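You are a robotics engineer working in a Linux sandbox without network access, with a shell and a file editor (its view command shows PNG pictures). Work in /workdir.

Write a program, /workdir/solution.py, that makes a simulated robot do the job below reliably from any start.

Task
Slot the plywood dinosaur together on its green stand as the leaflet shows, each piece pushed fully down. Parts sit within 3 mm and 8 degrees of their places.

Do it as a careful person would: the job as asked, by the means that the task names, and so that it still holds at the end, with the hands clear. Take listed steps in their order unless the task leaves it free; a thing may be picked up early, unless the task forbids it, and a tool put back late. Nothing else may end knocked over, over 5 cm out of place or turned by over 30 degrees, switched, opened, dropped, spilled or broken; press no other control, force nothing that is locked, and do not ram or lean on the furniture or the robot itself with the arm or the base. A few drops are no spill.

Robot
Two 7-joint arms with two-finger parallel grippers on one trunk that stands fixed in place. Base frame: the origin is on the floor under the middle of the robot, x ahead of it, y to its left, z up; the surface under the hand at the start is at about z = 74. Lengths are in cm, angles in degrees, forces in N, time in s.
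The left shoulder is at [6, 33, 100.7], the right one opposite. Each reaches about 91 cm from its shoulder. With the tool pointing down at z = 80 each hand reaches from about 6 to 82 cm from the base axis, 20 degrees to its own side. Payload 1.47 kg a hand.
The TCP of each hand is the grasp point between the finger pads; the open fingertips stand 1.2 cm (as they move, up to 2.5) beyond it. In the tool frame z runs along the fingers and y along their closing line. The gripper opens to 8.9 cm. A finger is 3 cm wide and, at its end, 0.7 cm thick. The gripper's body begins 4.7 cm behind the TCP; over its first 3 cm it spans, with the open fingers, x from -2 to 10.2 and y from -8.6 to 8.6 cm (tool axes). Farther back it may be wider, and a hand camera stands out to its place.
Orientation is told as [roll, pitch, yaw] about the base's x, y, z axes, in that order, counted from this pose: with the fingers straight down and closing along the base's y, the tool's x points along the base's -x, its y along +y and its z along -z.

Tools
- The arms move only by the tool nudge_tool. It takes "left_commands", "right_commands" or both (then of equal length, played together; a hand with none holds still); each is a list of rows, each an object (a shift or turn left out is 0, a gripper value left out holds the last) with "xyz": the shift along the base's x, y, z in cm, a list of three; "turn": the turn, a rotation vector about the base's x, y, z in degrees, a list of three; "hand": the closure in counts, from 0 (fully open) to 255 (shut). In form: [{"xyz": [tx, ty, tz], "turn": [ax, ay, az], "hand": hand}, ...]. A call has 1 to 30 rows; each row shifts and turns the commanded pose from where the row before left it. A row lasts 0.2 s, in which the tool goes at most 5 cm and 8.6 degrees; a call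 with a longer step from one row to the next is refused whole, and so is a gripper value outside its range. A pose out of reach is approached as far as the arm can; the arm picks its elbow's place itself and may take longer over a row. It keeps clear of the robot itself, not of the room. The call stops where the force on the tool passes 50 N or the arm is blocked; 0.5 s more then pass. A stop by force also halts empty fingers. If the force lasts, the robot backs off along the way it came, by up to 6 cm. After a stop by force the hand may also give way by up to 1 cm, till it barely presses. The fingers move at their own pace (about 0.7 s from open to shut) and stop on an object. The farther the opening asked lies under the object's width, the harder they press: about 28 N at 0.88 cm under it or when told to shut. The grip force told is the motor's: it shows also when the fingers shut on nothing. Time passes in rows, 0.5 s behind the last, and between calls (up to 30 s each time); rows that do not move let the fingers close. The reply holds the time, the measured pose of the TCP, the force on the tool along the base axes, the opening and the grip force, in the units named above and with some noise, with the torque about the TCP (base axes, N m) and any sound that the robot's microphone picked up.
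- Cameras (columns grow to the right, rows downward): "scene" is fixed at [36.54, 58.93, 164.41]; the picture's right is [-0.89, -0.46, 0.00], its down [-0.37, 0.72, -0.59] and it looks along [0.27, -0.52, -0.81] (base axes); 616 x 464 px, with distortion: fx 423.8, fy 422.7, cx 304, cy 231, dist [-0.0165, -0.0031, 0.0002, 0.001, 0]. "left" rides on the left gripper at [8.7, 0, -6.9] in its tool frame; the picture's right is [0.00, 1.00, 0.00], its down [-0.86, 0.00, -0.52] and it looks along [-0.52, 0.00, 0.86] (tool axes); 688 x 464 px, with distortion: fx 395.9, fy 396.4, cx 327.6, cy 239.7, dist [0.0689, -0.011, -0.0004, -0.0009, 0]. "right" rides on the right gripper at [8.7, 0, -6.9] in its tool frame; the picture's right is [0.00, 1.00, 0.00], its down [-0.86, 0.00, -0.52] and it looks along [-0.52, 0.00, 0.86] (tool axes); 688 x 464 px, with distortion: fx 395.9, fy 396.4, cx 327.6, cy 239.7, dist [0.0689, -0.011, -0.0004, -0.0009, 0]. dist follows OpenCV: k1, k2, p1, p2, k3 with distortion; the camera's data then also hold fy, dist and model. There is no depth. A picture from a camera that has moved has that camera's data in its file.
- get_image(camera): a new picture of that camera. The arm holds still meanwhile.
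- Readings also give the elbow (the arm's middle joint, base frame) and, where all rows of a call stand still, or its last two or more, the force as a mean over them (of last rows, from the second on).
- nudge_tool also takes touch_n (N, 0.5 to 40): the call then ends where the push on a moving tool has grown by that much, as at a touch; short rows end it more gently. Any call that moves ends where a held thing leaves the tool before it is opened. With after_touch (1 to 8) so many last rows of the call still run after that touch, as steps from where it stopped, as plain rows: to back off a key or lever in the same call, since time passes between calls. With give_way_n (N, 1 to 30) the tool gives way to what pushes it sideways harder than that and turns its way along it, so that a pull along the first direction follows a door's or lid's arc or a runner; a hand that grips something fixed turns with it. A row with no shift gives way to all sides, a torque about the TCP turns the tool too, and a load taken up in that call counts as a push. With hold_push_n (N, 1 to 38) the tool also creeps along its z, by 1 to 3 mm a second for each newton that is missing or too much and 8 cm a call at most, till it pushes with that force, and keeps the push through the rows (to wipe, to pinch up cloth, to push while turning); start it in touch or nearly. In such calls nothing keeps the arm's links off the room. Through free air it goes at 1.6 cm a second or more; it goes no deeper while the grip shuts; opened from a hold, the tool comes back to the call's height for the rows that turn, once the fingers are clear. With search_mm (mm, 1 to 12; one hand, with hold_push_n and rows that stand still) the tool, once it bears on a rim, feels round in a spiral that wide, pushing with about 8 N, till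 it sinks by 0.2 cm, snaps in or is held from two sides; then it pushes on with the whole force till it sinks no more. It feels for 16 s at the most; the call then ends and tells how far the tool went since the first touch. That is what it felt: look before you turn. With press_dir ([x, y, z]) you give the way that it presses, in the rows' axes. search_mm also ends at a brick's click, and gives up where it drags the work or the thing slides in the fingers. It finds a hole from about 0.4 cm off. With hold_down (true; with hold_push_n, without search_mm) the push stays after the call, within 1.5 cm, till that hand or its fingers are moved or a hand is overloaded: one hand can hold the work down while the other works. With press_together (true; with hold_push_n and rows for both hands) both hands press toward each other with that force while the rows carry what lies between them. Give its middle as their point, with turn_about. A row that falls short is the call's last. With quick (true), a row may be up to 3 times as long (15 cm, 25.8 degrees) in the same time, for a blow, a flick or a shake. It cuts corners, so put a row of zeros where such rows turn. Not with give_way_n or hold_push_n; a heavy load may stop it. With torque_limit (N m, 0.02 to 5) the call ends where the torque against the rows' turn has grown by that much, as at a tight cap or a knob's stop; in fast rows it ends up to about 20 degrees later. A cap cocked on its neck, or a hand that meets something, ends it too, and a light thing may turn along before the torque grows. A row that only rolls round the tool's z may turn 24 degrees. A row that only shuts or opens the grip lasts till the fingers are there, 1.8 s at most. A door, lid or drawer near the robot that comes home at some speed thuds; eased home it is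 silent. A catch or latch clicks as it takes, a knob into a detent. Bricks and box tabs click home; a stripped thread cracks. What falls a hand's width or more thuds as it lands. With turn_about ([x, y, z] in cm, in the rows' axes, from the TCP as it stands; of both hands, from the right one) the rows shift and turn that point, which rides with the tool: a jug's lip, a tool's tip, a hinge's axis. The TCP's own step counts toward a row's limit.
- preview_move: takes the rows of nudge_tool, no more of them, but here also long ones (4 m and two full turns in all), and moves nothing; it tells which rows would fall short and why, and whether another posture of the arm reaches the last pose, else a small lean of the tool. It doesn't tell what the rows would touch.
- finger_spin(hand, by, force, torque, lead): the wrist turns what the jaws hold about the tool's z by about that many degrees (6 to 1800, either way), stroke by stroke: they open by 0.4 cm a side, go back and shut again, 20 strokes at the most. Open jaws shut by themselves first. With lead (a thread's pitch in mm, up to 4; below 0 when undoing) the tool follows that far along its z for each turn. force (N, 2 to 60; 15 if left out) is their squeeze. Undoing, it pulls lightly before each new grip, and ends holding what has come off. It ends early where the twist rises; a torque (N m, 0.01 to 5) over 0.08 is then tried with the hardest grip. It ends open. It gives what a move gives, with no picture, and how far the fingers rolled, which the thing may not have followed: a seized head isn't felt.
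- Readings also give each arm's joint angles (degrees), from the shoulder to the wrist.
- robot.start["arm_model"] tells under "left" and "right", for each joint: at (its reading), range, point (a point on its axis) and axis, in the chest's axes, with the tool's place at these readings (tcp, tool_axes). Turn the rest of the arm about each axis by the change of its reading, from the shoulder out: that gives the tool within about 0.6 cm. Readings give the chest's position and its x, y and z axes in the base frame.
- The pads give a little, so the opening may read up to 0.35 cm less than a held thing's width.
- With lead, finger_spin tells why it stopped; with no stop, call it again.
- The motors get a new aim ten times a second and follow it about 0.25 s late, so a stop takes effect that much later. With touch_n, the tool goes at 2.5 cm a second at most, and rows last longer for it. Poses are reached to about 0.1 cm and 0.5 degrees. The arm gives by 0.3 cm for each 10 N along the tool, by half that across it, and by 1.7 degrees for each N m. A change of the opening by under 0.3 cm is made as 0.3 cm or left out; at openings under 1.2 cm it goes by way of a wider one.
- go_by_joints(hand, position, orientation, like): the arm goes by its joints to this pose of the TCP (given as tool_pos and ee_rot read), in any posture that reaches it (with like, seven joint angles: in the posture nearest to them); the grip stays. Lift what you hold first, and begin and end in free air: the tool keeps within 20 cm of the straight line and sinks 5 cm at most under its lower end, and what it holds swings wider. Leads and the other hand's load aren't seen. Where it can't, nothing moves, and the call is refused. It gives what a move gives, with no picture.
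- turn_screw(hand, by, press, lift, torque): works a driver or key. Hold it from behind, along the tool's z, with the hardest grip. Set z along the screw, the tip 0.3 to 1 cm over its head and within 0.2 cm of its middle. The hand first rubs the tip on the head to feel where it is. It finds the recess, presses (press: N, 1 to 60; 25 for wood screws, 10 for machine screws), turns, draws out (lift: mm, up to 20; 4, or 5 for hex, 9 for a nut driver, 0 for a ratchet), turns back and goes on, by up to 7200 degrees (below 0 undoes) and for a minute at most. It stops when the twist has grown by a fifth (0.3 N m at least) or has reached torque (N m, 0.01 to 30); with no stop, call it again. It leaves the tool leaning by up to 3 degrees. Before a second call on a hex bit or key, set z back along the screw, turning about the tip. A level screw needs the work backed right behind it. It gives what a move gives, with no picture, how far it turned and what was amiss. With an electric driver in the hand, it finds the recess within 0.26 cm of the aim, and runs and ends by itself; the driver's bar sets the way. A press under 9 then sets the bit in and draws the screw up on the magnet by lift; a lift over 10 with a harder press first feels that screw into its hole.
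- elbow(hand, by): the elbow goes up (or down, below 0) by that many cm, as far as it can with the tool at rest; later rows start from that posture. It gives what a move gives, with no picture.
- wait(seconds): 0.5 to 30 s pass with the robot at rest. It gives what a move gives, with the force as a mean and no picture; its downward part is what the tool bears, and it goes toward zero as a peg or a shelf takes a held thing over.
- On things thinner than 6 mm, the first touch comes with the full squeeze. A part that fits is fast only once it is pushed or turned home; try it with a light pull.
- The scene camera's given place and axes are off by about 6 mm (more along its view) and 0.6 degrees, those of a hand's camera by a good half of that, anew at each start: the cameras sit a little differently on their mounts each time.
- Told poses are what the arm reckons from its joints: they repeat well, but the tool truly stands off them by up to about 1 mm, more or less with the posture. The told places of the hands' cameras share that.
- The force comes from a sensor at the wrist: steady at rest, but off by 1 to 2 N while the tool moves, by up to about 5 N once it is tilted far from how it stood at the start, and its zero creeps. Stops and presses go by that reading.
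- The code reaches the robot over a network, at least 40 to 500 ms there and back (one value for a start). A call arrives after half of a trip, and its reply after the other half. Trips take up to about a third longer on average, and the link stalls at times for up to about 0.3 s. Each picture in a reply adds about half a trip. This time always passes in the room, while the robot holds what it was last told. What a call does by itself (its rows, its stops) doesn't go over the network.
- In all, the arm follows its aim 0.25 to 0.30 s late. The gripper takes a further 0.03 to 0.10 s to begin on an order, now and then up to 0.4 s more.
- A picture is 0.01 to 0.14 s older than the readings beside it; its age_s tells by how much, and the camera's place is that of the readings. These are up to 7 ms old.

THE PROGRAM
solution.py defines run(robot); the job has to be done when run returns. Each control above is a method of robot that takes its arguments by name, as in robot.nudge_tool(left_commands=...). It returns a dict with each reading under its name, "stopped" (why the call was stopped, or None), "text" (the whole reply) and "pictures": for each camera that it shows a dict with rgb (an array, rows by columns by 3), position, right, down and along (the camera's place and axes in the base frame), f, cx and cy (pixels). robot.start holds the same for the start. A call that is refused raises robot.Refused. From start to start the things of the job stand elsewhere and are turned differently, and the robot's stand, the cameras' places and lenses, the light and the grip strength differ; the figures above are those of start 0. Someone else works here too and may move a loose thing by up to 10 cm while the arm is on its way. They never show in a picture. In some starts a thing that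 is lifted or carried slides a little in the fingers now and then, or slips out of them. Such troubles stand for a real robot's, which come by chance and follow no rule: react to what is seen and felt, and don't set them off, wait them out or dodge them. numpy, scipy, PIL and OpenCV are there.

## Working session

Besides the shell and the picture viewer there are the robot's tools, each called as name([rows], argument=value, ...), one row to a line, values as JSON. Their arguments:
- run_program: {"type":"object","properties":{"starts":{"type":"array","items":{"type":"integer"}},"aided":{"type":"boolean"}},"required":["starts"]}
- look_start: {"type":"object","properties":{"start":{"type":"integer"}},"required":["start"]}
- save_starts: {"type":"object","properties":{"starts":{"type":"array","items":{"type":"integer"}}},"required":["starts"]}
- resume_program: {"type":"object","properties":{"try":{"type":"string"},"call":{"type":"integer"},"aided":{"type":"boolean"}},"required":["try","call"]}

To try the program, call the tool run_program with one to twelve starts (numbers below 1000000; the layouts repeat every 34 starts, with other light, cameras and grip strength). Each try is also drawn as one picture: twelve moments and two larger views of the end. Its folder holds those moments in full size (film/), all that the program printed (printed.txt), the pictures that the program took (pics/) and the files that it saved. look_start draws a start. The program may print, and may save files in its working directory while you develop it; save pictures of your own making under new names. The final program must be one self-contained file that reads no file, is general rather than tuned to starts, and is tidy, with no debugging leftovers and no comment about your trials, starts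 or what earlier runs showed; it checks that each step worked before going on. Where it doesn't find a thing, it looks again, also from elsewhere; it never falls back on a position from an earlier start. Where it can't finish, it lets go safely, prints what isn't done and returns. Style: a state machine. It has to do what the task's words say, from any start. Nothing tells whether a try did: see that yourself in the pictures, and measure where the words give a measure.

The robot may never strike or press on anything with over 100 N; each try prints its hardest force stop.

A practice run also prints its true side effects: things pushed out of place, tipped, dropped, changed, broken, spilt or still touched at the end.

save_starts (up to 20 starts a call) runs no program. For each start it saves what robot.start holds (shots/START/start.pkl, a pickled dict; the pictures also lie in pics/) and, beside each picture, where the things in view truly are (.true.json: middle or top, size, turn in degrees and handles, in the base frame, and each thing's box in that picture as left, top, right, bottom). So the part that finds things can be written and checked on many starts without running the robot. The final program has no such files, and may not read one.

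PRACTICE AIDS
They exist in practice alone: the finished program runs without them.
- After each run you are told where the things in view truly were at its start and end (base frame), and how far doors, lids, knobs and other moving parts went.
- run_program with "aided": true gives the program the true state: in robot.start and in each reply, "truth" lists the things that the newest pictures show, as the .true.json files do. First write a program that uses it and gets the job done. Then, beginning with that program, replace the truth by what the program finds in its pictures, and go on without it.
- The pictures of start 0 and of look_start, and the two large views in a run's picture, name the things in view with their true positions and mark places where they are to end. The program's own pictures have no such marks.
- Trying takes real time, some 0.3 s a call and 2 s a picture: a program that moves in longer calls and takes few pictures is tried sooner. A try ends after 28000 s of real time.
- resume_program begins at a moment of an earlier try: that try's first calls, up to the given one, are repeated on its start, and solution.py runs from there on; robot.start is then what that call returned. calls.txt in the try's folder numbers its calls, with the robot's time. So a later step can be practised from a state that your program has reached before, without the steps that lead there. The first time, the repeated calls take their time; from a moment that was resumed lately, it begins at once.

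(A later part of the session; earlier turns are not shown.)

run_program(starts=[11,16,19,20,418,425,426,429,431,433])

```text
start 11: the program ran to its end; ended at 842 s after 505 calls; force stops 0; side effects: none; picture: runs/030_start11/film.png
truly, at the start (base frame, cm): dinosaur stand middle [60.0, 15.5, 75.3], turned -99.0 degrees; dinosaur backbone middle [43.1, 14.6, 78.8], turned -96.0 degrees; front legs piece middle [58.6, 45.0, 82.1], turned -94.0 degrees; hind legs piece middle [60.7, -17.1, 82.2], turned -101.0 degrees; dinosaur rib middle [58.1, 38.0, 79.6], turned -94.0 degrees; dinosaur rib middle [58.9, 48.5, 80.3], turned -94.0 degrees; dinosaur rib middle [59.3, -24.0, 80.7], turned -101.0 degrees; dinosaur rib middle [62.0, -10.2, 80.5], turned -101.0 degrees; dinosaur rib middle [58.4, 41.5, 80.0], turned -94.0 degrees; dinosaur rib middle [58.7, -27.4, 79.1], turned -101.0 degrees; dinosaur rib middle [59.4, 55.4, 78.6], turned -94.0 degrees; dinosaur rib middle [61.3, -13.7, 78.1], turned -101.0 degrees; neck frill middle [60.0, -20.6, 79.0], turned -101.0 degrees; horns piece middle [59.0, 52.0, 78.8], turned -94.0 degrees; grooved batten middle [43.1, 14.4, 75.1], turned -96.0 degrees; slotted parts block middle [60.3, -18.8, 75.1], turned -101.0 degrees
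truly, at the end (base frame, cm): dinosaur stand middle [60.0, 15.5, 75.3], turned -99.0 degrees; dinosaur backbone middle [60.1, 15.7, 87.2], turned -99.0 degrees; front legs piece middle [61.1, 22.0, 82.1], turned 81.0 degrees; hind legs piece middle [58.9, 8.2, 82.2], turned -99.0 degrees; dinosaur rib middle [61.5, 24.8, 86.9], turned -99.0 degrees; dinosaur rib middle [60.6, 19.3, 87.7], turned -100.0 degrees; dinosaur rib middle [60.2, 16.5, 87.8], turned -99.0 degrees; dinosaur rib middle [59.8, 13.7, 87.8], turned -99.0 degrees; dinosaur rib middle [59.3, 11.0, 88.1], turned -99.0 degrees; dinosaur rib middle [58.4, 5.5, 87.1], turned -100.0 degrees; dinosaur rib middle [57.9, 2.7, 86.1], turned -99.0 degrees; dinosaur rib middle [57.5, -0.1, 85.2], turned -99.0 degrees; neck frill middle [62.0, 27.6, 88.6], turned -99.0 degrees; horns piece middle [62.4, 30.3, 88.0], turned -99.0 degrees; slotted parts block middle [58.8, 46.7, 75.1], turned -94.0 degrees
Setback: the piece slipped out of the left hand.
All pieces are mounted.

start 16: the program ran to its end; ended at 739 s after 416 calls; force stops 0; side effects: none; picture: runs/030_start16/film.png
truly, at the start (base frame, cm): dinosaur stand middle [57.2, 30.8, 75.3], turned -85.0 degrees; dinosaur backbone middle [42.5, 40.6, 78.8], turned -86.0 degrees; front legs piece middle [68.3, 60.1, 82.1], turned -74.0 degrees; hind legs piece middle [68.3, 0.9, 82.2], turned -98.0 degrees; dinosaur rib middle [70.2, 53.4, 79.6], turned -74.0 degrees; dinosaur rib middle [67.3, 63.5, 80.3], turned -74.0 degrees; dinosaur rib middle [67.3, -6.0, 80.7], turned -98.0 degrees; dinosaur rib middle [69.3, 7.9, 80.5], turned -98.0 degrees; dinosaur rib middle [69.2, 56.8, 80.0], turned -74.0 degrees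; dinosaur rib middle [66.8, -9.5, 79.1], turned -98.0 degrees; dinosaur rib middle [65.4, 70.2, 78.6], turned -74.0 degrees; dinosaur rib middle [68.8, 4.4, 78.1], turned -98.0 degrees; neck frill middle [67.8, -2.5, 79.0], turned -98.0 degrees; horns piece middle [66.3, 66.8, 78.8], turned -74.0 degrees; grooved batten middle [42.5, 40.5, 75.1], turned -86.0 degrees; slotted parts block middle [68.1, -0.8, 75.1], turned -98.0 degrees
truly, at the end (base frame, cm): dinosaur stand middle [57.2, 30.8, 75.3], turned -85.0 degrees; dinosaur backbone middle [57.2, 31.0, 87.2], turned -85.0 degrees; front legs piece middle [56.7, 37.4, 82.1], turned -85.0 degrees; hind legs piece middle [57.8, 23.4, 82.2], turned -85.0 degrees; dinosaur rib middle [56.5, 40.2, 86.9], turned -85.0 degrees; dinosaur rib middle [56.9, 34.6, 87.7], turned -85.0 degrees; dinosaur rib middle [57.1, 31.8, 87.8], turned -85.0 degrees; dinosaur rib middle [57.4, 29.0, 87.8], turned -85.0 degrees; dinosaur rib middle [57.6, 26.2, 88.1], turned -85.0 degrees; dinosaur rib middle [58.0, 20.6, 87.1], turned -86.0 degrees; dinosaur rib middle [58.3, 17.8, 86.1], turned -85.0 degrees; dinosaur rib middle [58.5, 15.0, 85.2], turned -85.0 degrees; neck frill middle [56.3, 43.0, 88.6], turned -85.0 degrees; horns piece middle [56.0, 45.8, 88.0], turned -85.0 degrees; slotted parts block middle [67.8, 61.8, 75.1], turned -74.0 degrees; grooved batten middle [42.5, 40.5, 75.1], turned -86.0 degrees
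All pieces are mounted.

start 19: the program ran to its end; ended at 952 s after 516 calls; force stops 0; side effects: none; picture: runs/030_start19/film.png
truly, at the start (base frame, cm): dinosaur stand middle [65.0, 10.8, 75.3], turned -96.0 degrees; dinosaur backbone middle [45.6, 17.1, 78.8], turned -94.0 degrees; front legs piece middle [66.1, 41.1, 82.1], turned -76.0 degrees; hind legs piece middle [63.6, -21.9, 82.2], turned -72.0 degrees; dinosaur rib middle [67.8, 34.3, 79.6], turned -76.0 degrees; dinosaur rib middle [65.3, 44.5, 80.3], turned -76.0 degrees; dinosaur rib middle [65.8, -28.6, 80.7], turned -72.0 degrees; dinosaur rib middle [61.5, -15.3, 80.5], turned -72.0 degrees; dinosaur rib middle [67.0, 37.7, 80.0], turned -76.0 degrees; dinosaur rib middle [66.9, -31.9, 79.1], turned -72.0 degrees; dinosaur rib middle [63.7, 51.3, 78.6], turned -76.0 degrees; dinosaur rib middle [62.6, -18.6, 78.1], turned -72.0 degrees; neck frill middle [64.7, -25.3, 79.0], turned -72.0 degrees; horns piece middle [64.4, 47.8, 78.8], turned -76.0 degrees; grooved batten middle [45.6, 17.0, 75.1], turned -94.0 degrees; slotted parts block middle [64.2, -23.6, 75.1], turned -72.0 degrees
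truly, at the end (base frame, cm): dinosaur stand middle [65.0, 10.8, 75.3], turned -96.0 degrees; dinosaur backbone middle [65.0, 10.9, 87.2], turned -96.0 degrees; front legs piece middle [65.7, 17.3, 82.1], turned -96.0 degrees; hind legs piece middle [64.2, 3.4, 82.2], turned -96.0 degrees; dinosaur rib middle [66.0, 20.1, 86.9], turned -96.0 degrees; dinosaur rib middle [65.4, 14.5, 87.7], turned -96.0 degrees; dinosaur rib middle [65.1, 11.8, 87.8], turned -97.0 degrees; dinosaur rib middle [64.8, 9.0, 87.8], turned -96.0 degrees; dinosaur rib middle [64.5, 6.2, 88.1], turned -97.0 degrees; dinosaur rib middle [63.9, 0.6, 87.1], turned -97.0 degrees; dinosaur rib middle [63.5, -2.1, 86.1], turned -96.0 degrees; dinosaur rib middle [63.2, -4.9, 85.2], turned -96.0 degrees; neck frill middle [66.4, 22.9, 88.6], turned 84.0 degrees; horns piece middle [66.7, 25.7, 88.0], turned -96.0 degrees
All pieces are mounted.

start 20: the program ran to its end; ended at 1076 s after 549 calls; force stops 0; side effects: none; picture: runs/030_start20/film.png
truly, at the start (base frame, cm): dinosaur stand middle [63.3, 24.6, 75.3], turned -85.0 degrees; dinosaur backbone middle [40.5, 31.1, 78.8], turned -85.0 degrees; front legs piece middle [62.6, 56.2, 82.1], turned -64.0 degrees; hind legs piece middle [62.3, -4.7, 82.2], turned -68.0 degrees; dinosaur rib middle [65.7, 49.9, 79.6], turned -64.0 degrees; dinosaur rib middle [61.0, 59.4, 80.3], turned -64.0 degrees; dinosaur rib middle [64.9, -11.2, 80.7], turned -68.0 degrees; dinosaur rib middle [59.8, 1.8, 80.5], turned -68.0 degrees; dinosaur rib middle [64.1, 53.1, 80.0], turned -64.0 degrees; dinosaur rib middle [66.2, -14.5, 79.1], turned -68.0 degrees; dinosaur rib middle [58.0, 65.6, 78.6], turned -64.0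 degrees; dinosaur rib middle [61.0, -1.5, 78.1], turned -68.0 degrees; neck frill middle [63.6, -8.0, 79.0], turned -68.0 degrees; horns piece middle [59.4, 62.5, 78.8], turned -64.0 degrees; grooved batten middle [40.5, 31.0, 75.1], turned -85.0 degrees; slotted parts block middle [63.0, -6.4, 75.1], turned -68.0 degrees
truly, at the end (base frame, cm): dinosaur stand middle [63.3, 24.6, 75.3], turned -85.0 degrees; dinosaur backbone middle [63.3, 24.8, 87.2], turned -85.0 degrees; front legs piece middle [62.8, 31.2, 82.1], turned -85.0 degrees; hind legs piece middle [63.9, 17.2, 82.2], turned -85.0 degrees; dinosaur rib middle [62.6, 34.0, 86.9], turned -85.0 degrees; dinosaur rib middle [63.0, 28.4, 87.7], turned -85.0 degrees; dinosaur rib middle [63.3, 25.6, 87.8], turned -85.0 degrees; dinosaur rib middle [63.5, 22.8, 87.8], turned -85.0 degrees; dinosaur rib middle [63.7, 20.1, 88.1], turned -85.0 degrees; dinosaur rib middle [64.1, 14.5, 87.1], turned -86.0 degrees; dinosaur rib middle [64.3, 11.7, 86.1], turned -86.0 degrees; dinosaur rib middle [64.6, 8.9, 85.2], turned -86.0 degrees; neck frill middle [62.4, 36.8, 88.6], turned -85.0 degrees; horns piece middle [62.1, 39.6, 88.0], turned -85.0 degrees; slotted parts block middle [61.8, 57.8, 75.1], turned -64.0 degrees; grooved batten middle [40.5, 31.0, 75.1], turned -85.0 degrees
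Setback: the piece slipped out of the left hand.
Setback: the left hand met something on its way down.
All pieces are mounted.

start 418: the program ran to its end; ended at 835 s after 485 calls; force stops 0; side effects: none; picture: runs/030_start418/film.png
truly, at the start (base frame, cm): dinosaur stand middle [66.7, 19.1, 75.3], turned -86.0 degrees; dinosaur backbone middle [48.4, 14.6, 78.8], turned -104.0 degrees; front legs piece middle [65.5, 53.3, 82.1], turned -64.0 degrees; hind legs piece middle [73.7, -10.9, 82.2], turned -100.0 degrees; dinosaur rib middle [68.5, 47.0, 79.6], turned -64.0 degrees; dinosaur rib middle [63.9, 56.4, 80.3], turned -64.0 degrees; dinosaur rib middle [72.5, -17.8, 80.7], turned -100.0 degrees; dinosaur rib middle [74.8, -4.0, 80.5], turned -100.0 degrees; dinosaur rib middle [67.0, 50.2, 80.0], turned -64.0 degrees; dinosaur rib middle [71.9, -21.2, 79.1], turned -100.0 degrees; dinosaur rib middle [60.8, 62.7, 78.6], turned -64.0 degrees; dinosaur rib middle [74.3, -7.4, 78.1], turned -100.0 degrees; neck frill middle [73.1, -14.3, 79.0], turned -100.0 degrees; horns piece middle [62.3, 59.6, 78.8], turned -64.0 degrees; grooved batten middle [48.3, 14.5, 75.1], turned -104.0 degrees; slotted parts block middle [73.4, -12.6, 75.1], turned -100.0 degrees
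truly, at the end (base frame, cm): dinosaur stand middle [66.7, 19.1, 75.3], turned -86.0 degrees; dinosaur backbone middle [66.8, 19.3, 87.2], turned -86.0 degrees; front legs piece middle [66.3, 25.7, 82.1], turned -86.0 degrees; hind legs piece middle [67.3, 11.7, 82.2], turned -86.0 degrees; dinosaur rib middle [66.1, 28.5, 86.9], turned -86.0 degrees; dinosaur rib middle [66.5, 22.9, 87.7], turned -86.0 degrees; dinosaur rib middle [66.7, 20.1, 87.8], turned 94.0 degrees; dinosaur rib middle [66.9, 17.3, 87.8], turned -86.0 degrees; dinosaur rib middle [67.1, 14.6, 88.1], turned -86.0 degrees; dinosaur rib middle [67.5, 9.0, 87.1], turned -86.0 degrees; dinosaur rib middle [67.7, 6.2, 86.1], turned -86.0 degrees; dinosaur rib middle [67.9, 3.4, 85.2], turned -86.0 degrees; neck frill middle [65.9, 31.3, 88.6], turned -85.0 degrees; horns piece middle [65.7, 34.1, 88.0], turned -86.0 degrees; slotted parts block middle [64.7, 54.9, 75.1], turned -64.0 degrees
All pieces are mounted.

start 425: the program ran to its end; ended at 896 s after 485 calls; force stops 0; side effects: none; picture: runs/030_start425/film.png
truly, at the start (base frame, cm): dinosaur stand middle [59.6, 30.0, 75.3], turned -99.0 degrees; dinosaur backbone middle [38.0, 30.1, 78.8], turned -98.0 degrees; front legs piece middle [55.1, 62.6, 82.1], turned -117.0 degrees; hind legs piece middle [63.5, 1.8, 82.2], turned -96.0 degrees; dinosaur rib middle [52.0, 56.3, 79.6], turned -117.0 degrees; dinosaur rib middle [56.7, 65.7, 80.3], turned -117.0 degrees; dinosaur rib middle [62.8, -5.2, 80.7], turned -96.0 degrees; dinosaur rib middle [64.2, 8.8, 80.5], turned -96.0 degrees; dinosaur rib middle [53.6, 59.4, 80.0], turned -117.0 degrees; dinosaur rib middle [62.5, -8.6, 79.1], turned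 -96.0 degrees; dinosaur rib middle [59.8, 71.9, 78.6], turned -117.0 degrees; dinosaur rib middle [63.8, 5.3, 78.1], turned -96.0 degrees; neck frill middle [63.1, -1.7, 79.0], turned -96.0 degrees; horns piece middle [58.2, 68.8, 78.8], turned -117.0 degrees; grooved batten middle [38.0, 29.9, 75.1], turned -98.0 degrees; slotted parts block middle [63.3, 0.1, 75.1], turned -96.0 degrees
truly, at the end (base frame, cm): dinosaur stand middle [59.6, 30.0, 75.3], turned -99.0 degrees; dinosaur backbone middle [59.7, 30.2, 87.2], turned -99.0 degrees; front legs piece middle [60.7, 36.5, 82.1], turned -99.0 degrees; hind legs piece middle [58.5, 22.7, 82.2], turned -99.0 degrees; dinosaur rib middle [61.1, 39.3, 86.9], turned -99.0 degrees; dinosaur rib middle [60.2, 33.8, 87.7], turned -99.0 degrees; dinosaur rib middle [59.8, 31.0, 87.8], turned -99.0 degrees; dinosaur rib middle [59.4, 28.2, 87.8], turned -99.0 degrees; dinosaur rib middle [58.9, 25.5, 88.1], turned -99.0 degrees; dinosaur rib middle [58.0, 20.0, 87.1], turned -99.0 degrees; dinosaur rib middle [57.6, 17.2, 86.1], turned -99.0 degrees; dinosaur rib middle [57.2, 14.4, 85.2], turned -99.0 degrees; neck frill middle [61.6, 42.1, 88.6], turned -99.0 degrees; horns piece middle [62.0, 44.9, 88.0], turned -99.0 degrees; slotted parts block middle [55.9, 64.1, 75.1], turned -117.0 degrees; dinosaur leaflet middle [81.4, 34.3, 87.3], turned -90.0 degrees
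Setback: the piece slipped out of the left hand.
All pieces are mounted.

start 426: the program ran to its end; ended at 1034 s after 537 calls; force stops 0; side effects: none; picture: runs/030_start426/film.png
truly, at the start (base frame, cm): dinosaur stand middle [58.3, 21.8, 75.3], turned -88.0 degrees; dinosaur backbone middle [45.7, 18.3, 78.8], turned -92.0 degrees; front legs piece middle [63.4, 52.0, 82.1], turned -102.0 degrees; hind legs piece middle [60.8, -13.4, 82.2], turned -63.0 degrees; dinosaur rib middle [62.0, 45.2, 79.6], turned -102.0 degrees; dinosaur rib middle [64.1, 55.5, 80.3], turned -102.0 degrees; dinosaur rib middle [64.0, -19.6, 80.7], turned -63.0 degrees; dinosaur rib middle [57.6, -7.2, 80.5], turned -63.0 degrees; dinosaur rib middle [62.7, 48.6, 80.0], turned -102.0 degrees; dinosaur rib middle [65.6, -22.7, 79.1], turned -63.0 degrees; dinosaur rib middle [65.6, 62.3, 78.6], turned -102.0 degrees; dinosaur rib middle [59.2, -10.3, 78.1], turned -63.0 degrees; neck frill middle [62.4, -16.5, 79.0], turned -63.0 degrees; horns piece middle [64.8, 58.9, 78.8], turned -102.0 degrees; grooved batten middle [45.7, 18.1, 75.1], turned -92.0 degrees; slotted parts block middle [61.6, -14.9, 75.1], turned -63.0 degrees
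truly, at the end (base frame, cm): dinosaur stand middle [58.3, 21.8, 75.3], turned -88.0 degrees; dinosaur backbone middle [58.3, 22.0, 87.2], turned -89.0 degrees; front legs piece middle [58.2, 28.4, 82.1], turned -88.0 degrees; hind legs piece middle [58.5, 14.4, 82.2], turned -88.0 degrees; dinosaur rib middle [58.1, 31.2, 86.9], turned -89.0 degrees; dinosaur rib middle [58.2, 25.6, 87.7], turned -89.0 degrees; dinosaur rib middle [58.3, 22.8, 87.8], turned 91.0 degrees; dinosaur rib middle [58.4, 20.0, 87.8], turned -88.0 degrees; dinosaur rib middle [58.5, 17.2, 88.1], turned -89.0 degrees; dinosaur rib middle [58.6, 11.6, 87.1], turned -89.0 degrees; dinosaur rib middle [58.7, 8.8, 86.1], turned -89.0 degrees; dinosaur rib middle [58.7, 6.0, 85.2], turned -89.0 degrees; neck frill middle [58.0, 34.0, 88.6], turned -88.0 degrees; horns piece middle [58.0, 36.8, 88.0], turned -89.0 degrees; slotted parts block middle [63.8, 53.7, 75.1], turned -102.0 degrees
All pieces are mounted.

start 429: the program ran to its end; ended at 740 s after 476 calls; force stops 0; side effects: none; picture: runs/030_start429/film.png
truly, at the start (base frame, cm): dinosaur stand middle [70.6, 16.2, 75.3], turned -87.0 degrees; dinosaur backbone middle [50.3, 19.4, 78.8], turned -84.0 degrees; front legs piece middle [67.9, 47.9, 82.1], turned -94.0 degrees; hind legs piece middle [62.6, -14.5, 82.2], turned -92.0 degrees; dinosaur rib middle [67.4, 40.9, 79.6], turned -94.0 degrees; dinosaur rib middle [68.1, 51.4, 80.3], turned -94.0 degrees; dinosaur rib middle [62.4, -21.5, 80.7], turned -92.0 degrees; dinosaur rib middle [62.9, -7.5, 80.5], turned -92.0 degrees; dinosaur rib middle [67.6, 44.4, 80.0], turned -94.0 degrees; dinosaur rib middle [62.2, -25.0, 79.1],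 turned -92.0 degrees; dinosaur rib middle [68.6, 58.4, 78.6], turned -94.0 degrees; dinosaur rib middle [62.8, -11.0, 78.1], turned -92.0 degrees; neck frill middle [62.5, -18.0, 79.0], turned -92.0 degrees; horns piece middle [68.3, 54.9, 78.8], turned -94.0 degrees; grooved batten middle [50.4, 19.3, 75.1], turned -84.0 degrees; slotted parts block middle [62.6, -16.3, 75.1], turned -92.0 degrees
truly, at the end (base frame, cm): dinosaur stand middle [70.6, 16.2, 75.3], turned -87.0 degrees; dinosaur backbone middle [70.6, 16.4, 87.2], turned -88.0 degrees; front legs piece middle [70.4, 22.8, 82.1], turned -87.0 degrees; hind legs piece middle [71.0, 8.8, 82.2], turned -87.0 degrees; dinosaur rib middle [70.3, 25.6, 86.9], turned -88.0 degrees; dinosaur rib middle [70.5, 20.0, 87.7], turned -87.0 degrees; dinosaur rib middle [70.6, 17.2, 87.8], turned 93.0 degrees; dinosaur rib middle [70.7, 14.4, 87.8], turned -87.0 degrees; dinosaur rib middle [70.9, 11.6, 88.1], turned -87.0 degrees; dinosaur rib middle [71.1, 6.0, 87.1], turned -87.0 degrees; dinosaur rib middle [71.2, 3.2, 86.1], turned -88.0 degrees; dinosaur rib middle [71.3, 0.4, 85.2], turned -88.0 degrees; neck frill middle [70.1, 28.4, 88.6], turned -88.0 degrees; horns piece middle [70.0, 31.2, 88.0], turned -88.0 degrees; slotted parts block middle [68.0, 49.7, 75.1], turned -94.0 degrees
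All pieces are mounted.

start 431: the program ran to its end; ended at 1143 s after 732 calls; force stops 0; side effects: none; picture: runs/030_start431/film.png
truly, at the start (base frame, cm): dinosaur stand middle [57.5, 20.9, 75.3], turned -91.0 degrees; dinosaur backbone middle [40.1, 25.4, 78.8], turned -89.0 degrees; front legs piece middle [54.8, 52.3, 82.1], turned -96.0 degrees; hind legs piece middle [62.6, -9.6, 82.2], turned -76.0 degrees; dinosaur rib middle [54.1, 45.4, 79.6], turned -96.0 degrees; dinosaur rib middle [55.2, 55.8, 80.3], turned -96.0 degrees; dinosaur rib middle [64.3, -16.4, 80.7], turned -76.0 degrees; dinosaur rib middle [60.9, -2.8, 80.5], turned -76.0 degrees; dinosaur rib middle [54.4, 48.8, 80.0], turned -96.0 degrees; dinosaur rib middle [65.2, -19.8, 79.1], turned -76.0 degrees; dinosaur rib middle [55.9, 62.8, 78.6], turned -96.0 degrees; dinosaur rib middle [61.7, -6.2, 78.1], turned -76.0 degrees; neck frill middle [63.5, -13.0, 79.0], turned -76.0 degrees; horns piece middle [55.5, 59.3, 78.8], turned -96.0 degrees; grooved batten middle [40.1, 25.3, 75.1], turned -89.0 degrees; slotted parts block middle [63.0, -11.3, 75.1], turned -76.0 degrees
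truly, at the end (base frame, cm): dinosaur stand middle [57.5, 20.9, 75.3], turned -91.0 degrees; dinosaur backbone middle [41.1, 52.5, 77.5], turned -66.0 degrees; front legs piece middle [57.5, 27.5, 82.1], turned -91.0 degrees; hind legs piece middle [57.4, 13.5, 82.2], turned -91.0 degrees; dinosaur rib middle [41.7, 62.7, 75.7], turned -68.0 degrees; dinosaur rib middle [40.0, 56.0, 78.1], turned -68.0 degrees; dinosaur rib middle [60.9, -2.8, 80.5], turned -76.0 degrees; dinosaur rib middle [46.0, 38.9, 80.2], turned -90.0 degrees; dinosaur rib middle [56.0, 62.8, 78.6], turned -96.0 degrees; dinosaur rib middle [61.7, -6.2, 78.1], turned -76.0 degrees; neck frill middle [63.5, -13.0, 79.0], turned -76.0 degrees; horns piece middle [50.7, 59.8, 77.0], turned -96.0 degrees; slotted parts block middle [55.0, 54.1, 75.1], turned -96.0 degrees
Setback: the stand is no longer where it was.
Setback: the stand is no longer where it was.
Setback: the stand is no longer where it was.
Setback: the stand is no longer where it was.
Setback: the left hand met something on its way down.
Setback: the stand is no longer where it was.
Setback: the stand is no longer where it was.
Setback: the stand is no longer where it was.
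Setback: the stand is no longer where it was.
Not mounted: teal rib, green rib, yellow rib, pink rib, purple rib, blue rib, horns, frill.

start 433: the program ran to its end; ended at 785 s after 443 calls; force stops 0; side effects: none; picture: runs/030_start433/film.png
truly, at the start (base frame, cm): dinosaur stand middle [57.9, 26.4, 75.3], turned -95.0 degrees; dinosaur backbone middle [34.9, 29.9, 78.8], turned -92.0 degrees; front legs piece middle [62.6, 56.2, 82.1], turned -104.0 degrees; hind legs piece middle [60.5, -3.2, 82.2], turned -57.0 degrees; dinosaur rib middle [60.9, 49.4, 79.6], turned -104.0 degrees; dinosaur rib middle [63.4, 59.6, 80.3], turned -104.0 degrees; dinosaur rib middle [64.4, -9.0, 80.7], turned -57.0 degrees; dinosaur rib middle [56.7, 2.6, 80.5], turned -57.0 degrees; dinosaur rib middle [61.7, 52.8, 80.0], turned -104.0 degrees; dinosaur rib middle [66.3, -12.0, 79.1], turned -57.0 degrees; dinosaur rib middle [65.1, 66.4, 78.6], turned -104.0 degrees; dinosaur rib middle [58.6, -0.3, 78.1], turned -57.0 degrees; neck frill middle [62.4, -6.1, 79.0], turned -57.0 degrees; horns piece middle [64.2, 63.0, 78.8], turned -104.0 degrees; grooved batten middle [34.9, 29.8, 75.1], turned -92.0 degrees; slotted parts block middle [61.5, -4.7, 75.1], turned -57.0 degrees
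truly, at the end (base frame, cm): dinosaur stand middle [57.9, 26.4, 75.3], turned -95.0 degrees; dinosaur backbone middle [58.0, 26.6, 87.2], turned -95.0 degrees; front legs piece middle [58.5, 33.0, 82.1], turned -95.0 degrees; hind legs piece middle [57.3, 19.0, 82.2], turned -95.0 degrees; dinosaur rib middle [58.8, 35.8, 86.9], turned -95.0 degrees; dinosaur rib middle [58.3, 30.2, 87.7], turned -96.0 degrees; dinosaur rib middle [58.0, 27.4, 87.8], turned -95.0 degrees; dinosaur rib middle [57.8, 24.6, 87.8], turned -95.0 degrees; dinosaur rib middle [57.5, 21.8, 88.1], turned -95.0 degrees; dinosaur rib middle [57.0, 16.3, 87.1], turned -95.0 degrees; dinosaur rib middle [56.8, 13.4, 86.1], turned -95.0 degrees; dinosaur rib middle [56.5, 10.6, 85.2], turned -95.0 degrees; neck frill middle [59.0, 38.6, 88.6], turned -95.0 degrees; horns piece middle [59.3, 41.4, 88.0], turned -95.0 degrees; slotted parts block middle [63.0, 57.9, 75.1], turned -104.0 degrees
All pieces are mounted.
```

```bash
cd /workdir && python3 dev/sum.py 030
```

```text
== runs/030_start11
  56 carry | TROUBLE the piece slipped out of the left hand
  103 search | found front legs table [69. 44. 80.] tilt 0 err 115.0
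  112 gather | took l w0.6 at [-1.8 8.9] dir [ 1. -0. 0.] lean 12
  371 insert | INSERT pink rib right stand [-0.28]
  482 align | slid frill 1.9 err 0
   end 505 report frill left stand cost
== runs/030_start16
  291 insert | INSERT pink rib left stand [-0.3]
   end 416 report frill left stand cost
== runs/030_start19
  240 insert | INSERT teal rib left stand [1.41 1.2 ]
  252 insert | INSERT teal rib left stand [ 1.43 1.41 -0. ]
  281 align | slid green rib 0.7 err 0
  342 insert | INSERT pink rib right stand [-0.27]
   end 503 report frill left stand cost
== runs/030_start20
  88 align | slid hind legs 1.5 err 0
  270 carry | TROUBLE the piece slipped out of the left hand
  315 search | found yellow rib block [ 64. -12. 81.] tilt 0 err 103.7
  323 pick | TROUBLE the left hand met something on its way down
  424 insert | INSERT pink rib left stand [-0.38]
  507 insert | INSERT horns left stand cost [-0.27]
   end 549 report frill left stand cost
== runs/030_start418
  152 align | slid orange rib 0.7 err 0
  218 insert | INSERT teal rib left stand [1.43 1.39]
  349 insert | INSERT pink rib right stand [-0.31]
   end 482 report frill left stand cost
== runs/030_start425
  216 pick | TROUBLE the piece slipped out of the left hand
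  280 search | found green rib block [64. 9. 80.] tilt 0 err 103.1
  357 insert | INSERT pink rib left stand [-0.29]
  458 align | slid frill 1.7 err 0
   end 484 report frill left stand cost
== runs/030_start426
  241 insert | INSERT teal rib left stand [1.44 1.4 ]
  255 insert | INSERT teal rib left stand [1.44 1.41 0.04]
   end 537 report frill left stand cost
== runs/030_start429
   end 475 report frill left stand cost
== runs/030_start431
  172 align | slid red rib 0.7 err 0
  203 insert | INSERT teal rib left stand [1.46 1.15]
  207 align | refit ['211_left', '212_right'] stand 0.29 [-0. -0.03 0. 0.01 0.02 0.02] ('cam', ([ 0.02, -0.08, 0.03, 0.06, 0.03, 0.01]))
  207 align | refit ['211_left', '212_right'] stand 0.29 [-0. -0. 0.01 0.01 0.01 -0. ] ('cam', ([-0. , -0.1 , 0.01, 0.06, 0.04, -0. ]))
  207 align | TROUBLE the stand is no longer where it was
  269 carry | refit ['273_left'] stand 0.24 [-0.09 0.03 0. -0. 0. 0.02]
  269 carry | TROUBLE the stand is no longer where it was
  324 carry | refit ['329_left'] stand 0.31 [-0.08 -0.04 -0.01 -0. -0. 0.04]
  440 carry | refit ['444_left'] block 0.48 [-0. 0.01 -0.01 0.01 -0.01 0.05]
  444 align | TROUBLE the left hand met something on its way down
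  446 examine | slid teal rib 1.0 err 0
  505 examine | slid teal rib 1.4 err 0
   end 684 report teal rib left stand
== runs/030_start433
  141 align | slid backbone 1.7 err 0
  221 insert | INSERT teal rib left stand [1.42 1.41]
  227 align | slid teal rib 0.7 err 0
  313 insert | INSERT pink rib left stand [-0.32]
   end 443 report frill left stand cost
```

View /workdir/runs/030_start431/film.png

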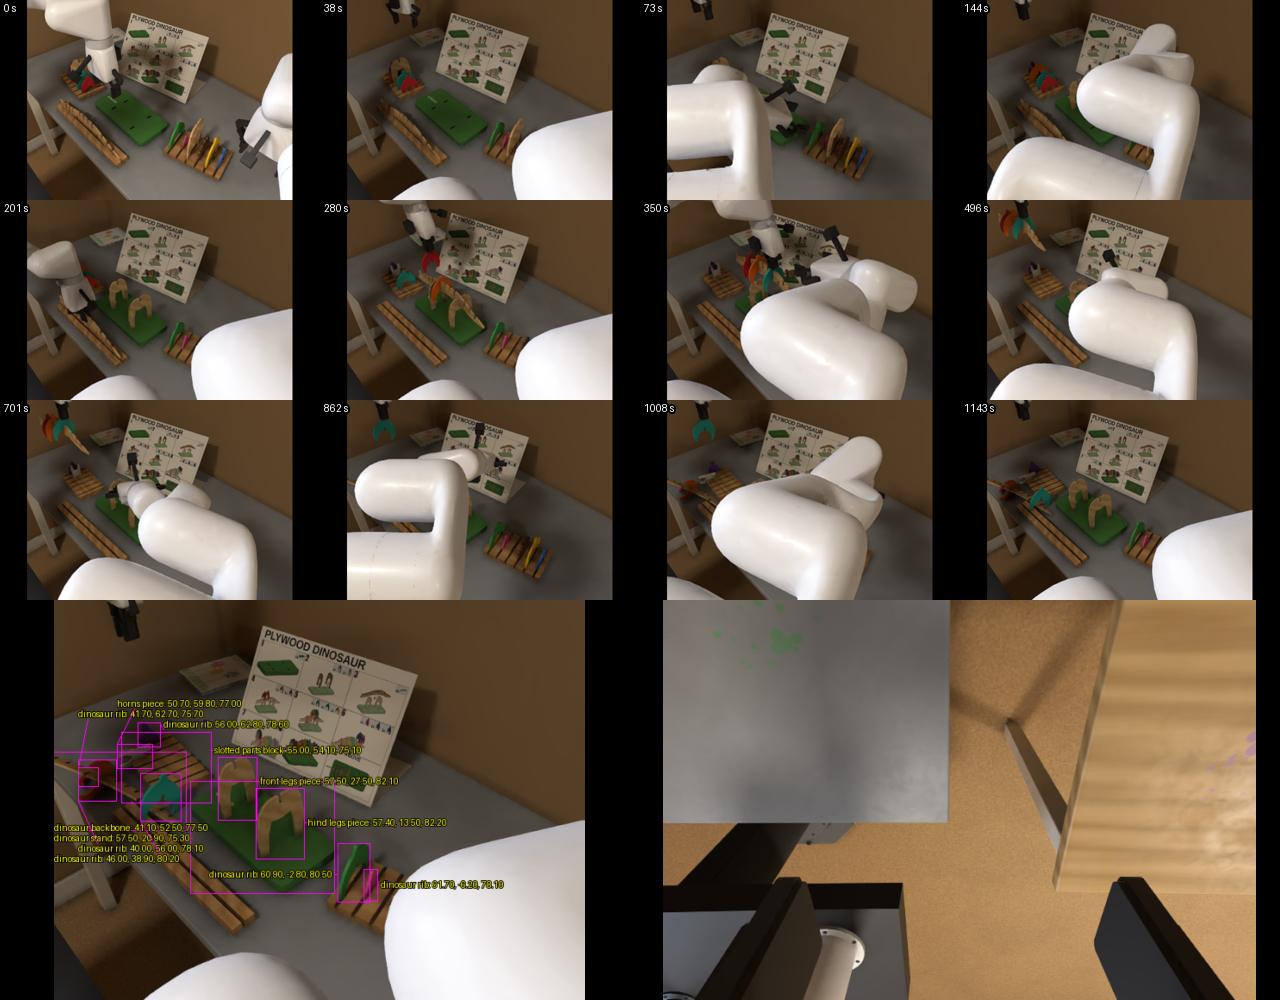

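```bash
cd /workdir && for s in 431 19 418 426 433 16 429 11; do echo == $s; awk '/PLAN teal/{f=1} /PLAN green/{f=0} f' runs/030_start$s/log.txt | grep -E "PLAN|push|INSERT|grasp|#" | head -16 | cut -c1-220; done
```

```text
== 431
  PLAN teal rib left stand cost 1.0 w0.6 at [-0.1  9. ] dir [-0.2 -1.  -0. ]
    grasp left 0.6 0.6 [-0.3, 0.1, 0.5] lean 10
      push entry [-0.03  4.64  0.04 -0.16  0.04 -0.07] F [0.4  0.   0.29] M [ 0.07  0.01 -0.05]
      push 5 [-0.05  1.46 -0.   -0.16  0.04 -0.17] F [0.41 0.3  0.59] M [ 0.08 -0.01 -0.04]
      push 11 [-0.02  1.15 -0.04 -0.06  0.02  0.03] F [ 0.11 -1.5   0.5 ] M [ 0.15  0.   -0.05]
    INSERT teal rib [-0.04  7.39  0.01  0.04  0.   -0.17] shorts [1.46 1.15] NOTE
  PLAN teal rib left stand cost 0.0 w0.6 at [-0.2  9. ] dir [-0.2 -1.   0. ]
      # refused go_by_joints it found no way there; nothing moved [ 24.  25. 102.]
      # refused go_by_joints it found no way there; nothing moved [ 24.  25. 102.]
      # refused go_by_joints it found no way there; nothing moved [ 24.  25. 102.]
      # refused go_by_joints it found no way there; nothing moved [ 24.  25. 102.]
      # refused go_by_joints it found no way there; nothing moved [ 24.  25. 102.]
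      # refused go_by_joints it found no way there; nothing moved [ 24.  25. 102.]
      # refused go_by_joints it found no way there; nothing moved [ 42.  25. 102.]
      # refused go_by_joints it found no way there; nothing moved [ 42.  25. 102.]
      # refused go_by_joints it found no way there; nothing moved [ 42.  25. 102.]
== 19
  PLAN teal rib left stand cost 1.0 w0.6 at [-0.1  9. ] dir [-0.2 -1.  -0. ]
    grasp left 0.6 0.61 [0.6, -0.2, 0.0] lean 10
      push entry [-0.04  4.66  0.   -0.19  0.24  0.07] F [-0.27 -0.2   0.33] M [0.05 0.01 0.01]
      push 5 [-0.04  1.41  0.04 -0.19  0.24  0.07] F [-0.49 -0.3   0.15] M [0.04 0.01 0.11]
      push 11 [ 0.02  1.2  -0.08 -0.29  0.25  0.17] F [-1.04 -1.7   0.62] M [ 0.11 -0.01  0.07]
    INSERT teal rib [-0.    7.29 -0.03 -0.19  0.24  0.07] shorts [1.41 1.2 ] NOTE
      push entry [0.01 4.65 0.02 0.11 0.03 0.33] F [-0.7   0.1   0.08] M [0.03 0.01 0.1 ]
      push 5 [-0.    1.43 -0.06  0.01  0.05  0.43] F [-0.46  0.1   0.35] M [0.06 0.01 0.13]
      push 11 [-0.06  1.41 -0.01  0.21  0.01  0.13] F [-0.62  0.2  -0.13] M [0.  0.  0.1]
      # 260 nudge_tool the left tool went since the first touch: [-0.02, -0.18, -0.01]
      push spiral [-0.15  0.   -0.23  0.11 -1.17 -0.37] F [1.04 7.1  1.19] M [-0.01  0.02  0.08]
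    INSERT teal rib [-0.15  0.   -0.23  0.11 -1.17 -0.37] shorts [ 1.43  1.41 -0.  ] NOTE
== 418
  PLAN teal rib left stand cost 1.0 w0.6 at [-0.1  9. ] dir [-0.2 -1.  -0. ]
    grasp left 0.6 0.61 [-0.3, 1.1, 0.2] lean 10
      push entry [-0.04  4.65  0.02 -0.06  0.07  0.3 ] F [-0.06  0.4   0.9 ] M [ 0.13 -0.03  0.02]
      push 5 [-0.04  1.43 -0.05 -0.06  0.07  0.3 ] F [-0.16  0.7   0.89] M [ 0.13 -0.02  0.09]
      push 11 [-0.06  1.39 -0.12 -0.06  0.07  0.3 ] F [-0.27  0.1   0.98] M [ 0.15 -0.03  0.08]
    INSERT teal rib [-0.07  7.19  0.   -0.06  0.07  0.2 ] shorts [1.43 1.39] NOTE
      push entry [ 0.01  4.64 -0.06 -0.35  0.04  0.18] F [-0.08  0.2   1.1 ] M [ 0.17 -0.03  0.01]
      push 5 [-0.    1.39 -0.05 -0.35  0.04  0.18] F [-0.35  0.1   0.68] M [ 0.1  -0.03  0.06]
      push 11 [-0.03  0.05 -0.16 -0.25  0.03 -0.12] F [-0.49  1.4   1.27] M [ 0.18 -0.04  0.07]
    INSERT teal rib [-0.03  0.05 -0.16 -0.25  0.03 -0.12] shorts [1.39 0.04] 
== 426
  PLAN teal rib left stand cost 1.0 w0.6 at [0.1 9. ] dir [ 0.2 -1.   0. ]
    grasp left 0.6 0.6 [-0.1, 0.0, -0.6] lean 10
      push entry [ 0.11  4.66  0.01  0.32 -0.22  0.08] F [ 0.  -0.6  0. ] M [-0.    0.01  0.01]
      push 5 [ 0.05  1.44  0.03  0.32 -0.22 -0.02] F [-0.39 -0.5  -0.21] M [-0.02  0.    0.05]
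      push 11 [ 0.08  1.4   0.13  0.02 -0.27  0.08] F [-0.39 -0.4  -0.21] M [-0.02 -0.    0.02]
    INSERT teal rib [ 0.03  7.29  0.07  0.02 -0.27  0.08] shorts [1.44 1.4 ] NOTE
      push entry [ 0.04  4.74  0.04  0.05 -0.19 -0.18] F [-0.4  -0.5  -0.01] M [0.01 0.   0.08]
      push 5 [-0.01  1.44  0.01  0.15 -0.18 -0.28] F [-0.6  -0.5  -0.02] M [0.01 0.01 0.04]
      push 11 [ 0.    1.41  0.1   0.15 -0.18 -0.18] F [-0.3  -0.6   0.09] M [0.02 0.01 0.02]
      # 263 nudge_tool the left tool went since the first touch: [-0.02, -0.03, -1.36] | stopped in row 3 (left hand): it sank and bears again, or is held from two sides; the commanded pose is now the measured one
      push spiral [-0.04  0.04  0.14 -0.25 -0.14 -0.49] F [-0.09  0.7  -0.2 ] M [-0.01  0.01  0.03]
    INSERT teal rib [-0.04  0.04  0.14 -0.25 -0.14 -0.49] shorts [1.44 1.41 0.04] NOTE
== 433
  PLAN teal rib left stand cost 1.0 w0.6 at [0.1 9. ] dir [ 0.2 -1.   0. ]
    grasp left 0.6 0.61 [0.0, 0.1, -0.1] lean 10
      push entry [ 0.05  4.71 -0.06  0.27 -0.    0.09] F [ 0.28 -0.1  -0.23] M [-0.04  0.   -0.06]
      push 5 [ 0.01  1.42 -0.02  0.27 -0.   -0.01] F [-0.14 -0.1  -0.49] M [-0.08 -0.01 -0.06]
      push 11 [0.1  1.41 0.02 0.27 0.1  0.09] F [ 0.08 -0.3  -0.21] M [-0.03  0.   -0.03]
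    INSERT teal rib [ 0.01  7.21 -0.04  0.27  0.1   0.09] shorts [1.42 1.41] NOTE
      push entry [ 0.05  4.72  0.   -0.11 -0.02  0.18] F [-0.22 -0.5  -0.18] M [-0.03 -0.01  0.05]
      push 5 [-0.01  1.36 -0.   -0.11 -0.02  0.08] F [ 0.09 -0.5  -0.11] M [-0.01  0.   -0.02]
      push 11 [ 0.02  0.    0.03 -0.11 -0.02  0.08] F [ 0.48 -0.   -0.24] M [-0.02 -0.01 -0.02]
    INSERT teal rib [ 0.02  0.    0.03 -0.11 -0.02  0.08] shorts [ 1.36 -0.  ] 
== 16
  PLAN teal rib left stand cost 1.0 w0.6 at [-0.1  9. ] dir [-0.2 -1.  -0. ]
    grasp left 0.6 0.6 [-0.2, -0.4, 0.3] lean 10
      push entry [ 0.    4.71 -0.04 -0.03  0.05 -0.1 ] F [ 0.44 -0.1  -0.47] M [-0.08  0.   -0.06]
      push 5 [-0.05  0.02 -0.07 -0.03  0.05 -0.1 ] F [ 0.34  0.6  -0.47] M [-0.1   0.   -0.02]
    INSERT teal rib [-0.05  0.02 -0.07 -0.03  0.05 -0.1 ] shorts [0.02] 
== 429
  PLAN teal rib left stand cost 1.3 w0.6 at [-0.1  9. ] dir [-0.3 -1.  -0. ]
    grasp left 0.6 0.61 [-0.1, 0.1, -0.3] lean 15
      push entry [-0.01  4.68 -0.02 -0.29 -0.01  0.15] F [-0.1 -0.4  0.1] M [0.01 0.02 0.01]
      push 5 [-0.01  0.02 -0.04 -0.29 -0.01  0.15] F [0.09 0.6  0.2 ] M [ 0.03  0.01 -0.02]
    INSERT teal rib [-0.01  0.02 -0.04 -0.29 -0.01  0.15] shorts [0.02] 
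== 11
  PLAN teal rib left stand cost 0.9 w0.6 at [0.1 9. ] dir [ 0.2 -1.   0. ]
    grasp left 0.6 0.59 [-0.2, 0.3, 0.7] lean 10
      push entry [-0.    4.72  0.02  0.27  0.11 -0.03] F [-0.46  0.7  -0.33] M [-0.04 -0.01  0.06]
      push 5 [ 0.02  1.35  0.03  0.27  0.11 -0.13] F [-0.36  0.5  -0.35] M [-0.04 -0.01  0.02]
      push 11 [ 0.02 -0.01  0.01  0.17  0.1  -0.03] F [-0.15  1.1  -0.28] M [-0.03 -0.01  0.07]
    INSERT teal rib [ 0.02 -0.01  0.01  0.17  0.1  -0.03] shorts [ 1.35 -0.01] 
```

```bash
cd /workdir && cat src/20_parts.py
```

```text
def arc(centre, radii, start, end, count):
    angles = np.radians(np.linspace(start, end, count))
    return list(np.stack([np.cos(angles), np.sin(angles)], 1) * radii + centre)


def mirrored(half):
    return [(x, y) for x, y in half] + [(-x, y) for x, y in half[::-1] if x > 1e-6]


# ---------------------------------------------------------------- the kit
# A piece's own frame has x across it, y up from its lowest edge and z through the ply.
# The stand's frame has x toward the tail and z up from the table.

TABLE_Z = 74.0
PLY = 0.6
SLOT = 0.31
CHAMFER = 0.15
UPRIGHT = turn("x", 90)
CROSSWISE = turn("z", 90) @ UPRIGHT
FLIP = turn("y", 180)

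# Hue (degrees), its tolerance, and the least and the most saturation.
COLOURS = {
    "wood": (33, 7, 0.36, 0.68), "stand": (105, 17, 0.42, 0.8),
    "red": (0, 7, 0.6, 1), "orange": (20, 6, 0.75, 1), "yellow": (44, 6, 0.7, 1),
    "green": (120, 16, 0.42, 1), "teal": (172, 18, 0.4, 1), "blue": (220, 14, 0.35, 1),
    "purple": (277, 22, 0.35, 1), "pink": (341, 10, 0.45, 0.85), "brown": (21, 6, 0.45, 0.84),
    "white": (0, 360, -1, 0.38),
}
# A face in the shade gets its light from the wood around it, and looks warmer.
IN_SHADE = {
    **COLOURS, "red": (8, 7, 0.55, 1), "green": (95, 18, 0.42, 1), "teal": (125, 40, 0.22, 1), "blue": (250, 35, 0.15, 1),
    "purple": (315, 22, 0.35, 0.62), "pink": (358, 11, 0.45, 0.8), "white": COLOURS["wood"],
}

# The backbone's twelve slots from the head to the tail, and the height of each one's end.
STATIONS = ["horns", "frill", "red rib", "front legs", "orange rib", "yellow rib", "green rib", "teal rib",
            "hind legs", "blue rib", "purple rib", "pink rib"]
STATION_X = dict(zip(STATIONS, 2.8 * (np.arange(12) - 5.5)))
STATION_SEAT = dict(zip(STATIONS, (2.54, 3.16, 3.94, 4.46, 5.17, 5.69, 5.52, 5.36, 4.56, 3.76, 2.4, 1.3)))
BACKBONE_ON_STAND = shift(0.4, 0, 9.24)
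GROOVES = 3.5 * (np.arange(6) - 2.5)
GROOVE_FLOOR = 0.8

LEAFLET = ["front legs", "hind legs", "backbone", "orange rib", "red rib", "teal rib", "green rib", "yellow rib",
           "pink rib", "purple rib", "blue rib", "horns", "frill"]

# Height, end of the slot, and the outer and inner ellipse (half width, half height, height of the middle).
RIBS = {
    "red": (9.6, 4.98, (4.0, 5.24, 2.75), (2.6, 2.77, 0.73)),
    "orange": (10.96, 6.19, (5.0, 5.95, 3.4), (3.62, 3.79, 0.88)),
    "yellow": (11.81, 6.96, (5.7, 6.35, 3.84), (4.3, 4.44, 1.03)),
    "green": (11.35, 6.58, (5.4, 6.12, 3.63), (4.0, 4.04, 1.02)),
    "teal": (10.42, 5.71, (4.7, 5.68, 3.13), (3.33, 3.39, 0.8)),
    "blue": (8.71, 4.19, (3.5, 4.78, 2.31), (2.15, 2.23, 0.46)),
    "purple": (7.72, 3.4, (2.8, 4.25, 1.87), (1.43, 1.52, 0.39)),
    "pink": (6.64, 2.69, (2.2, 3.55, 1.48), (0.82, 1.08, 0.23)),
}


def upright(T):
    """The pose of a piece at T, without its lean."""
    return shift(*T[:3, 3]) @ turn("z", bearing(T[:, 0])) @ UPRIGHT


def slot_side(seat, mouth):
    """Half of a slot on a piece's middle line, from its end to its mouth."""
    return [(0, seat), (SLOT, seat), (SLOT, mouth + math.copysign(CHAMFER, seat - mouth)), (SLOT + CHAMFER, mouth)]


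def rib_outline(height, seat, outer, inner):
    def flank(ellipse, top_x):
        a, b, middle = ellipse
        return arc((0, middle), (a, b), -math.degrees(math.asin(middle / b)),
                   math.degrees(math.acos(top_x / a)), int(3 + 2.5 * b))
    arch = flank(inner, SLOT + CHAMFER)
    knob = arc((0, height - 0.7), (0.7, 0.7), 17, 90, 4)
    return mirrored(slot_side(seat, arch[-1][1]) + arch[-2::-1] + flank(outer, 1.08) + knob)


def legs_outline(height, foot, shoulder):
    leg = [(-1.9, 9.4), (-1.2, 6.9), (-1, 3.2), (-1, CHAMFER), (CHAMFER - 1, 0), (1 - CHAMFER, 0), (1, CHAMFER),
           (1, 3.2), (1.4, 7.07)]
    belly = [(0, 9.1), (foot / 2 - 0.95, 9.18)]
    return mirrored(belly + [(foot + x, y) for x, y in leg] + shoulder + slot_side(height - 1.8, height)[::-1])


def frill_outline():
    half = slot_side(2.0, 0) + arc((0, 3.43), (4.03, 4.25), -54, -22, 3)
    for angle, lobe in zip((0, 30, 60), arc((0, 3.43), (4.06, 4.25), 0, 60, 3)):
        half += arc(lobe, (0.83, 0.83), angle - 100, angle + 100, 8)
    return mirrored(half + arc((0, 7.68), (0.83, 0.83), -10, 90, 4))


def horns_outline():
    return mirrored(slot_side(1.8, 0) + [(1.7, 0), (2, 0.3), (2, 3.8), (2.3, 6), (1.92, 7.82), (1.7, 8.1), (1.46, 8.1),
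                                         (1.31, 7.82), (1.13, 6.2), (0.55, 4.8), (0, 4.8)])


def backbone_outline():
    back = [(-21.47, 0.6), (-21.27, 1.3), (-20.1, 2.76), (-20.1, 4.57), (-18.74, 3.59), (-16.04, 4.66), (-12.72, 5.21),
            (-9.24, 6.37), (-4.24, 7.55), (-1.63, 8.06), (6.11, 7.53), (9.82, 5.88), (13.26, 3.89), (16.24, 2.43),
            (20.05, 0.56)]
    belly = [(-21.47, 0.4), (-21, 0), (-17.05, 0), (-14.54, 0.49), (-11.74, 1.34), (-7.04, 2.41), (-1.56, 3.26),
             (5.26, 3), (9.54, 1.86), (13.04, 0.5), (15.8, 0), (20.05, 0)]

    def slotted(line, names, inward):
        points = [p for p in line if all(abs(p[0] - STATION_X[name]) > 0.55 for name in names)]
        for name in names:
            x, seat = STATION_X[name], STATION_SEAT[name]
            xs = x + np.array([-SLOT - CHAMFER, -SLOT, SLOT, SLOT + CHAMFER])
            mouth = list(zip(xs, np.interp(xs, *zip(*line)) + inward * CHAMFER * np.array([0, 1, 1, 0])))
            at = sum(p[0] < x for p in points)
            points[at:at] = mouth[:2] + [(x - SLOT, seat), (x + SLOT, seat)] + mouth[2:]
        return points

    legs = [name for name in STATIONS if name.endswith("legs")]
    return slotted(back, [name for name in STATIONS if name not in legs], -1) + slotted(belly, legs, 1)[::-1]


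def stand_shape():
    corners = [(13.8, 5.3), (-13.8, 5.3), (-13.8, -5.3), (13.8, -5.3)]
    outline = [p for i, corner in enumerate(corners) for p in arc(corner, (2.2, 2.2), 90 * i, 90 * i + 90, 7)]
    return Shape([outline], 0, 2.6, "stand")


def grooved_shape(width, length, grooves):
    top = [(x + side * 0.375, z) for x in grooves
           for side, z in ((-1, 2.2), (-1, GROOVE_FLOOR), (1, GROOVE_FLOOR), (1, 2.2))]
    outline = [(-width / 2, 0), (-width / 2, 2.2)] + top + [(width / 2, 2.2), (width / 2, 0)]
    return Shape([outline], -length / 2, length / 2, "wood", 0.5)


class Base(Body):
    """What stands flat on the table: the stand, a slotted block, the grooved batten or the leaflet."""

    def __init__(self, name, shape, attitude, size=None, grooves=()):
        self.name, self.size, self.grooves = name, size, grooves
        self.link = Link(np.eye(4))
        self.found = False
        super().__init__(shape, self.link, Link(attitude))

    def put(self, x, y, yaw, doubt):
        self.link.reset(shift(x, y, TABLE_Z) @ turn("z", yaw), (doubt, doubt, 0.05, 0.05, 0.05, 4 * doubt))

    @property
    def place(self):
        return self.link.T[0, 3], self.link.T[1, 3], bearing(self.link.T[:, 0])


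class Piece(Body):
    """A plywood piece. Goal is its pose on the stand; it meets its slot `stroke` above that."""

    def __init__(self, name, outline, colour, goal, stroke, bite):
        super().__init__(Shape([outline], -PLY / 2, PLY / 2, colour))
        self.name, self.goal, self.stroke, self.bite = name, goal, stroke, bite
        self.turns, self.faces = [np.eye(4)], [np.eye(4)]
        (self.faces if name == "backbone" else self.turns).append(FLIP)
        self.holder = self.link = self.last_seen = None

    def attach(self, holder, T, sigma):
        """From now on the piece goes with the holder, at about the pose T in the holder's frame."""
        self.holder, self.link = holder, Link(T, sigma)
        self.chain = (holder.link, self.link)

    def lose(self):
        self.holder, self.last_seen = None, self.middle


def make_bases():
    block = grooved_shape(21.5, 13, GROOVES)
    grooves = [shift(x, 0, GROOVE_FLOOR) @ CROSSWISE for x in GROOVES]
    return [Base("stand", stand_shape(), np.eye(4), (32, 15, 2.6)),
            Base("batten", grooved_shape(5, 42, [0]), CROSSWISE, (42, 5, 2.2), [shift(z=GROOVE_FLOOR) @ UPRIGHT]),
            Base("block", block, UPRIGHT, (21.5, 13, 2.2), grooves),
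            Base("block", block, UPRIGHT, (21.5, 13, 2.2), grooves)]


def make_leaflet():
    return Base("leaflet", Shape([[(9.65, 0), (-3.9, 26.5), (-9.65, 0)]], -21, 21, "white", 0.6), CROSSWISE)


def make_pieces():
    def crossing(name, outline, colour, seat, stroke, bite):
        goal = BACKBONE_ON_STAND @ shift(STATION_X[name], 0, STATION_SEAT[name] - seat) @ CROSSWISE
        return Piece(name, outline, colour, goal, stroke, bite)

    front = legs_outline(14.7, 3.3, [(3.93, 12.1), (3.48, 13), (3.1, 13.7), (2.56, 14.2), (2.02, 14.55), (1.3, 14.7)])
    hind = legs_outline(14.8, 4.4, [(5.03, 12.3), (4.56, 13.1), (4.08, 13.8), (3.42, 14.3), (2.78, 14.65), (2.2, 14.8)])
    pieces = [crossing("front legs", front, "wood", 12.9, 1.8, 3.5),
              crossing("hind legs", hind, "wood", 13.0, 1.8, 3.5),
              Piece("backbone", backbone_outline(), "wood", BACKBONE_ON_STAND @ UPRIGHT, 4.0, 3.5),
              crossing("horns", horns_outline(), "white", 1.8, 4.2, 3.3),
              crossing("frill", frill_outline(), "brown", 2.0, 4.3, 3.0)]
    pieces += [crossing(f"{colour} rib", rib_outline(*rib), colour, rib[1], 4.2, 2.2) for colour, rib in RIBS.items()]
    return sorted(pieces, key=lambda piece: LEAFLET.index(piece.name))
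```

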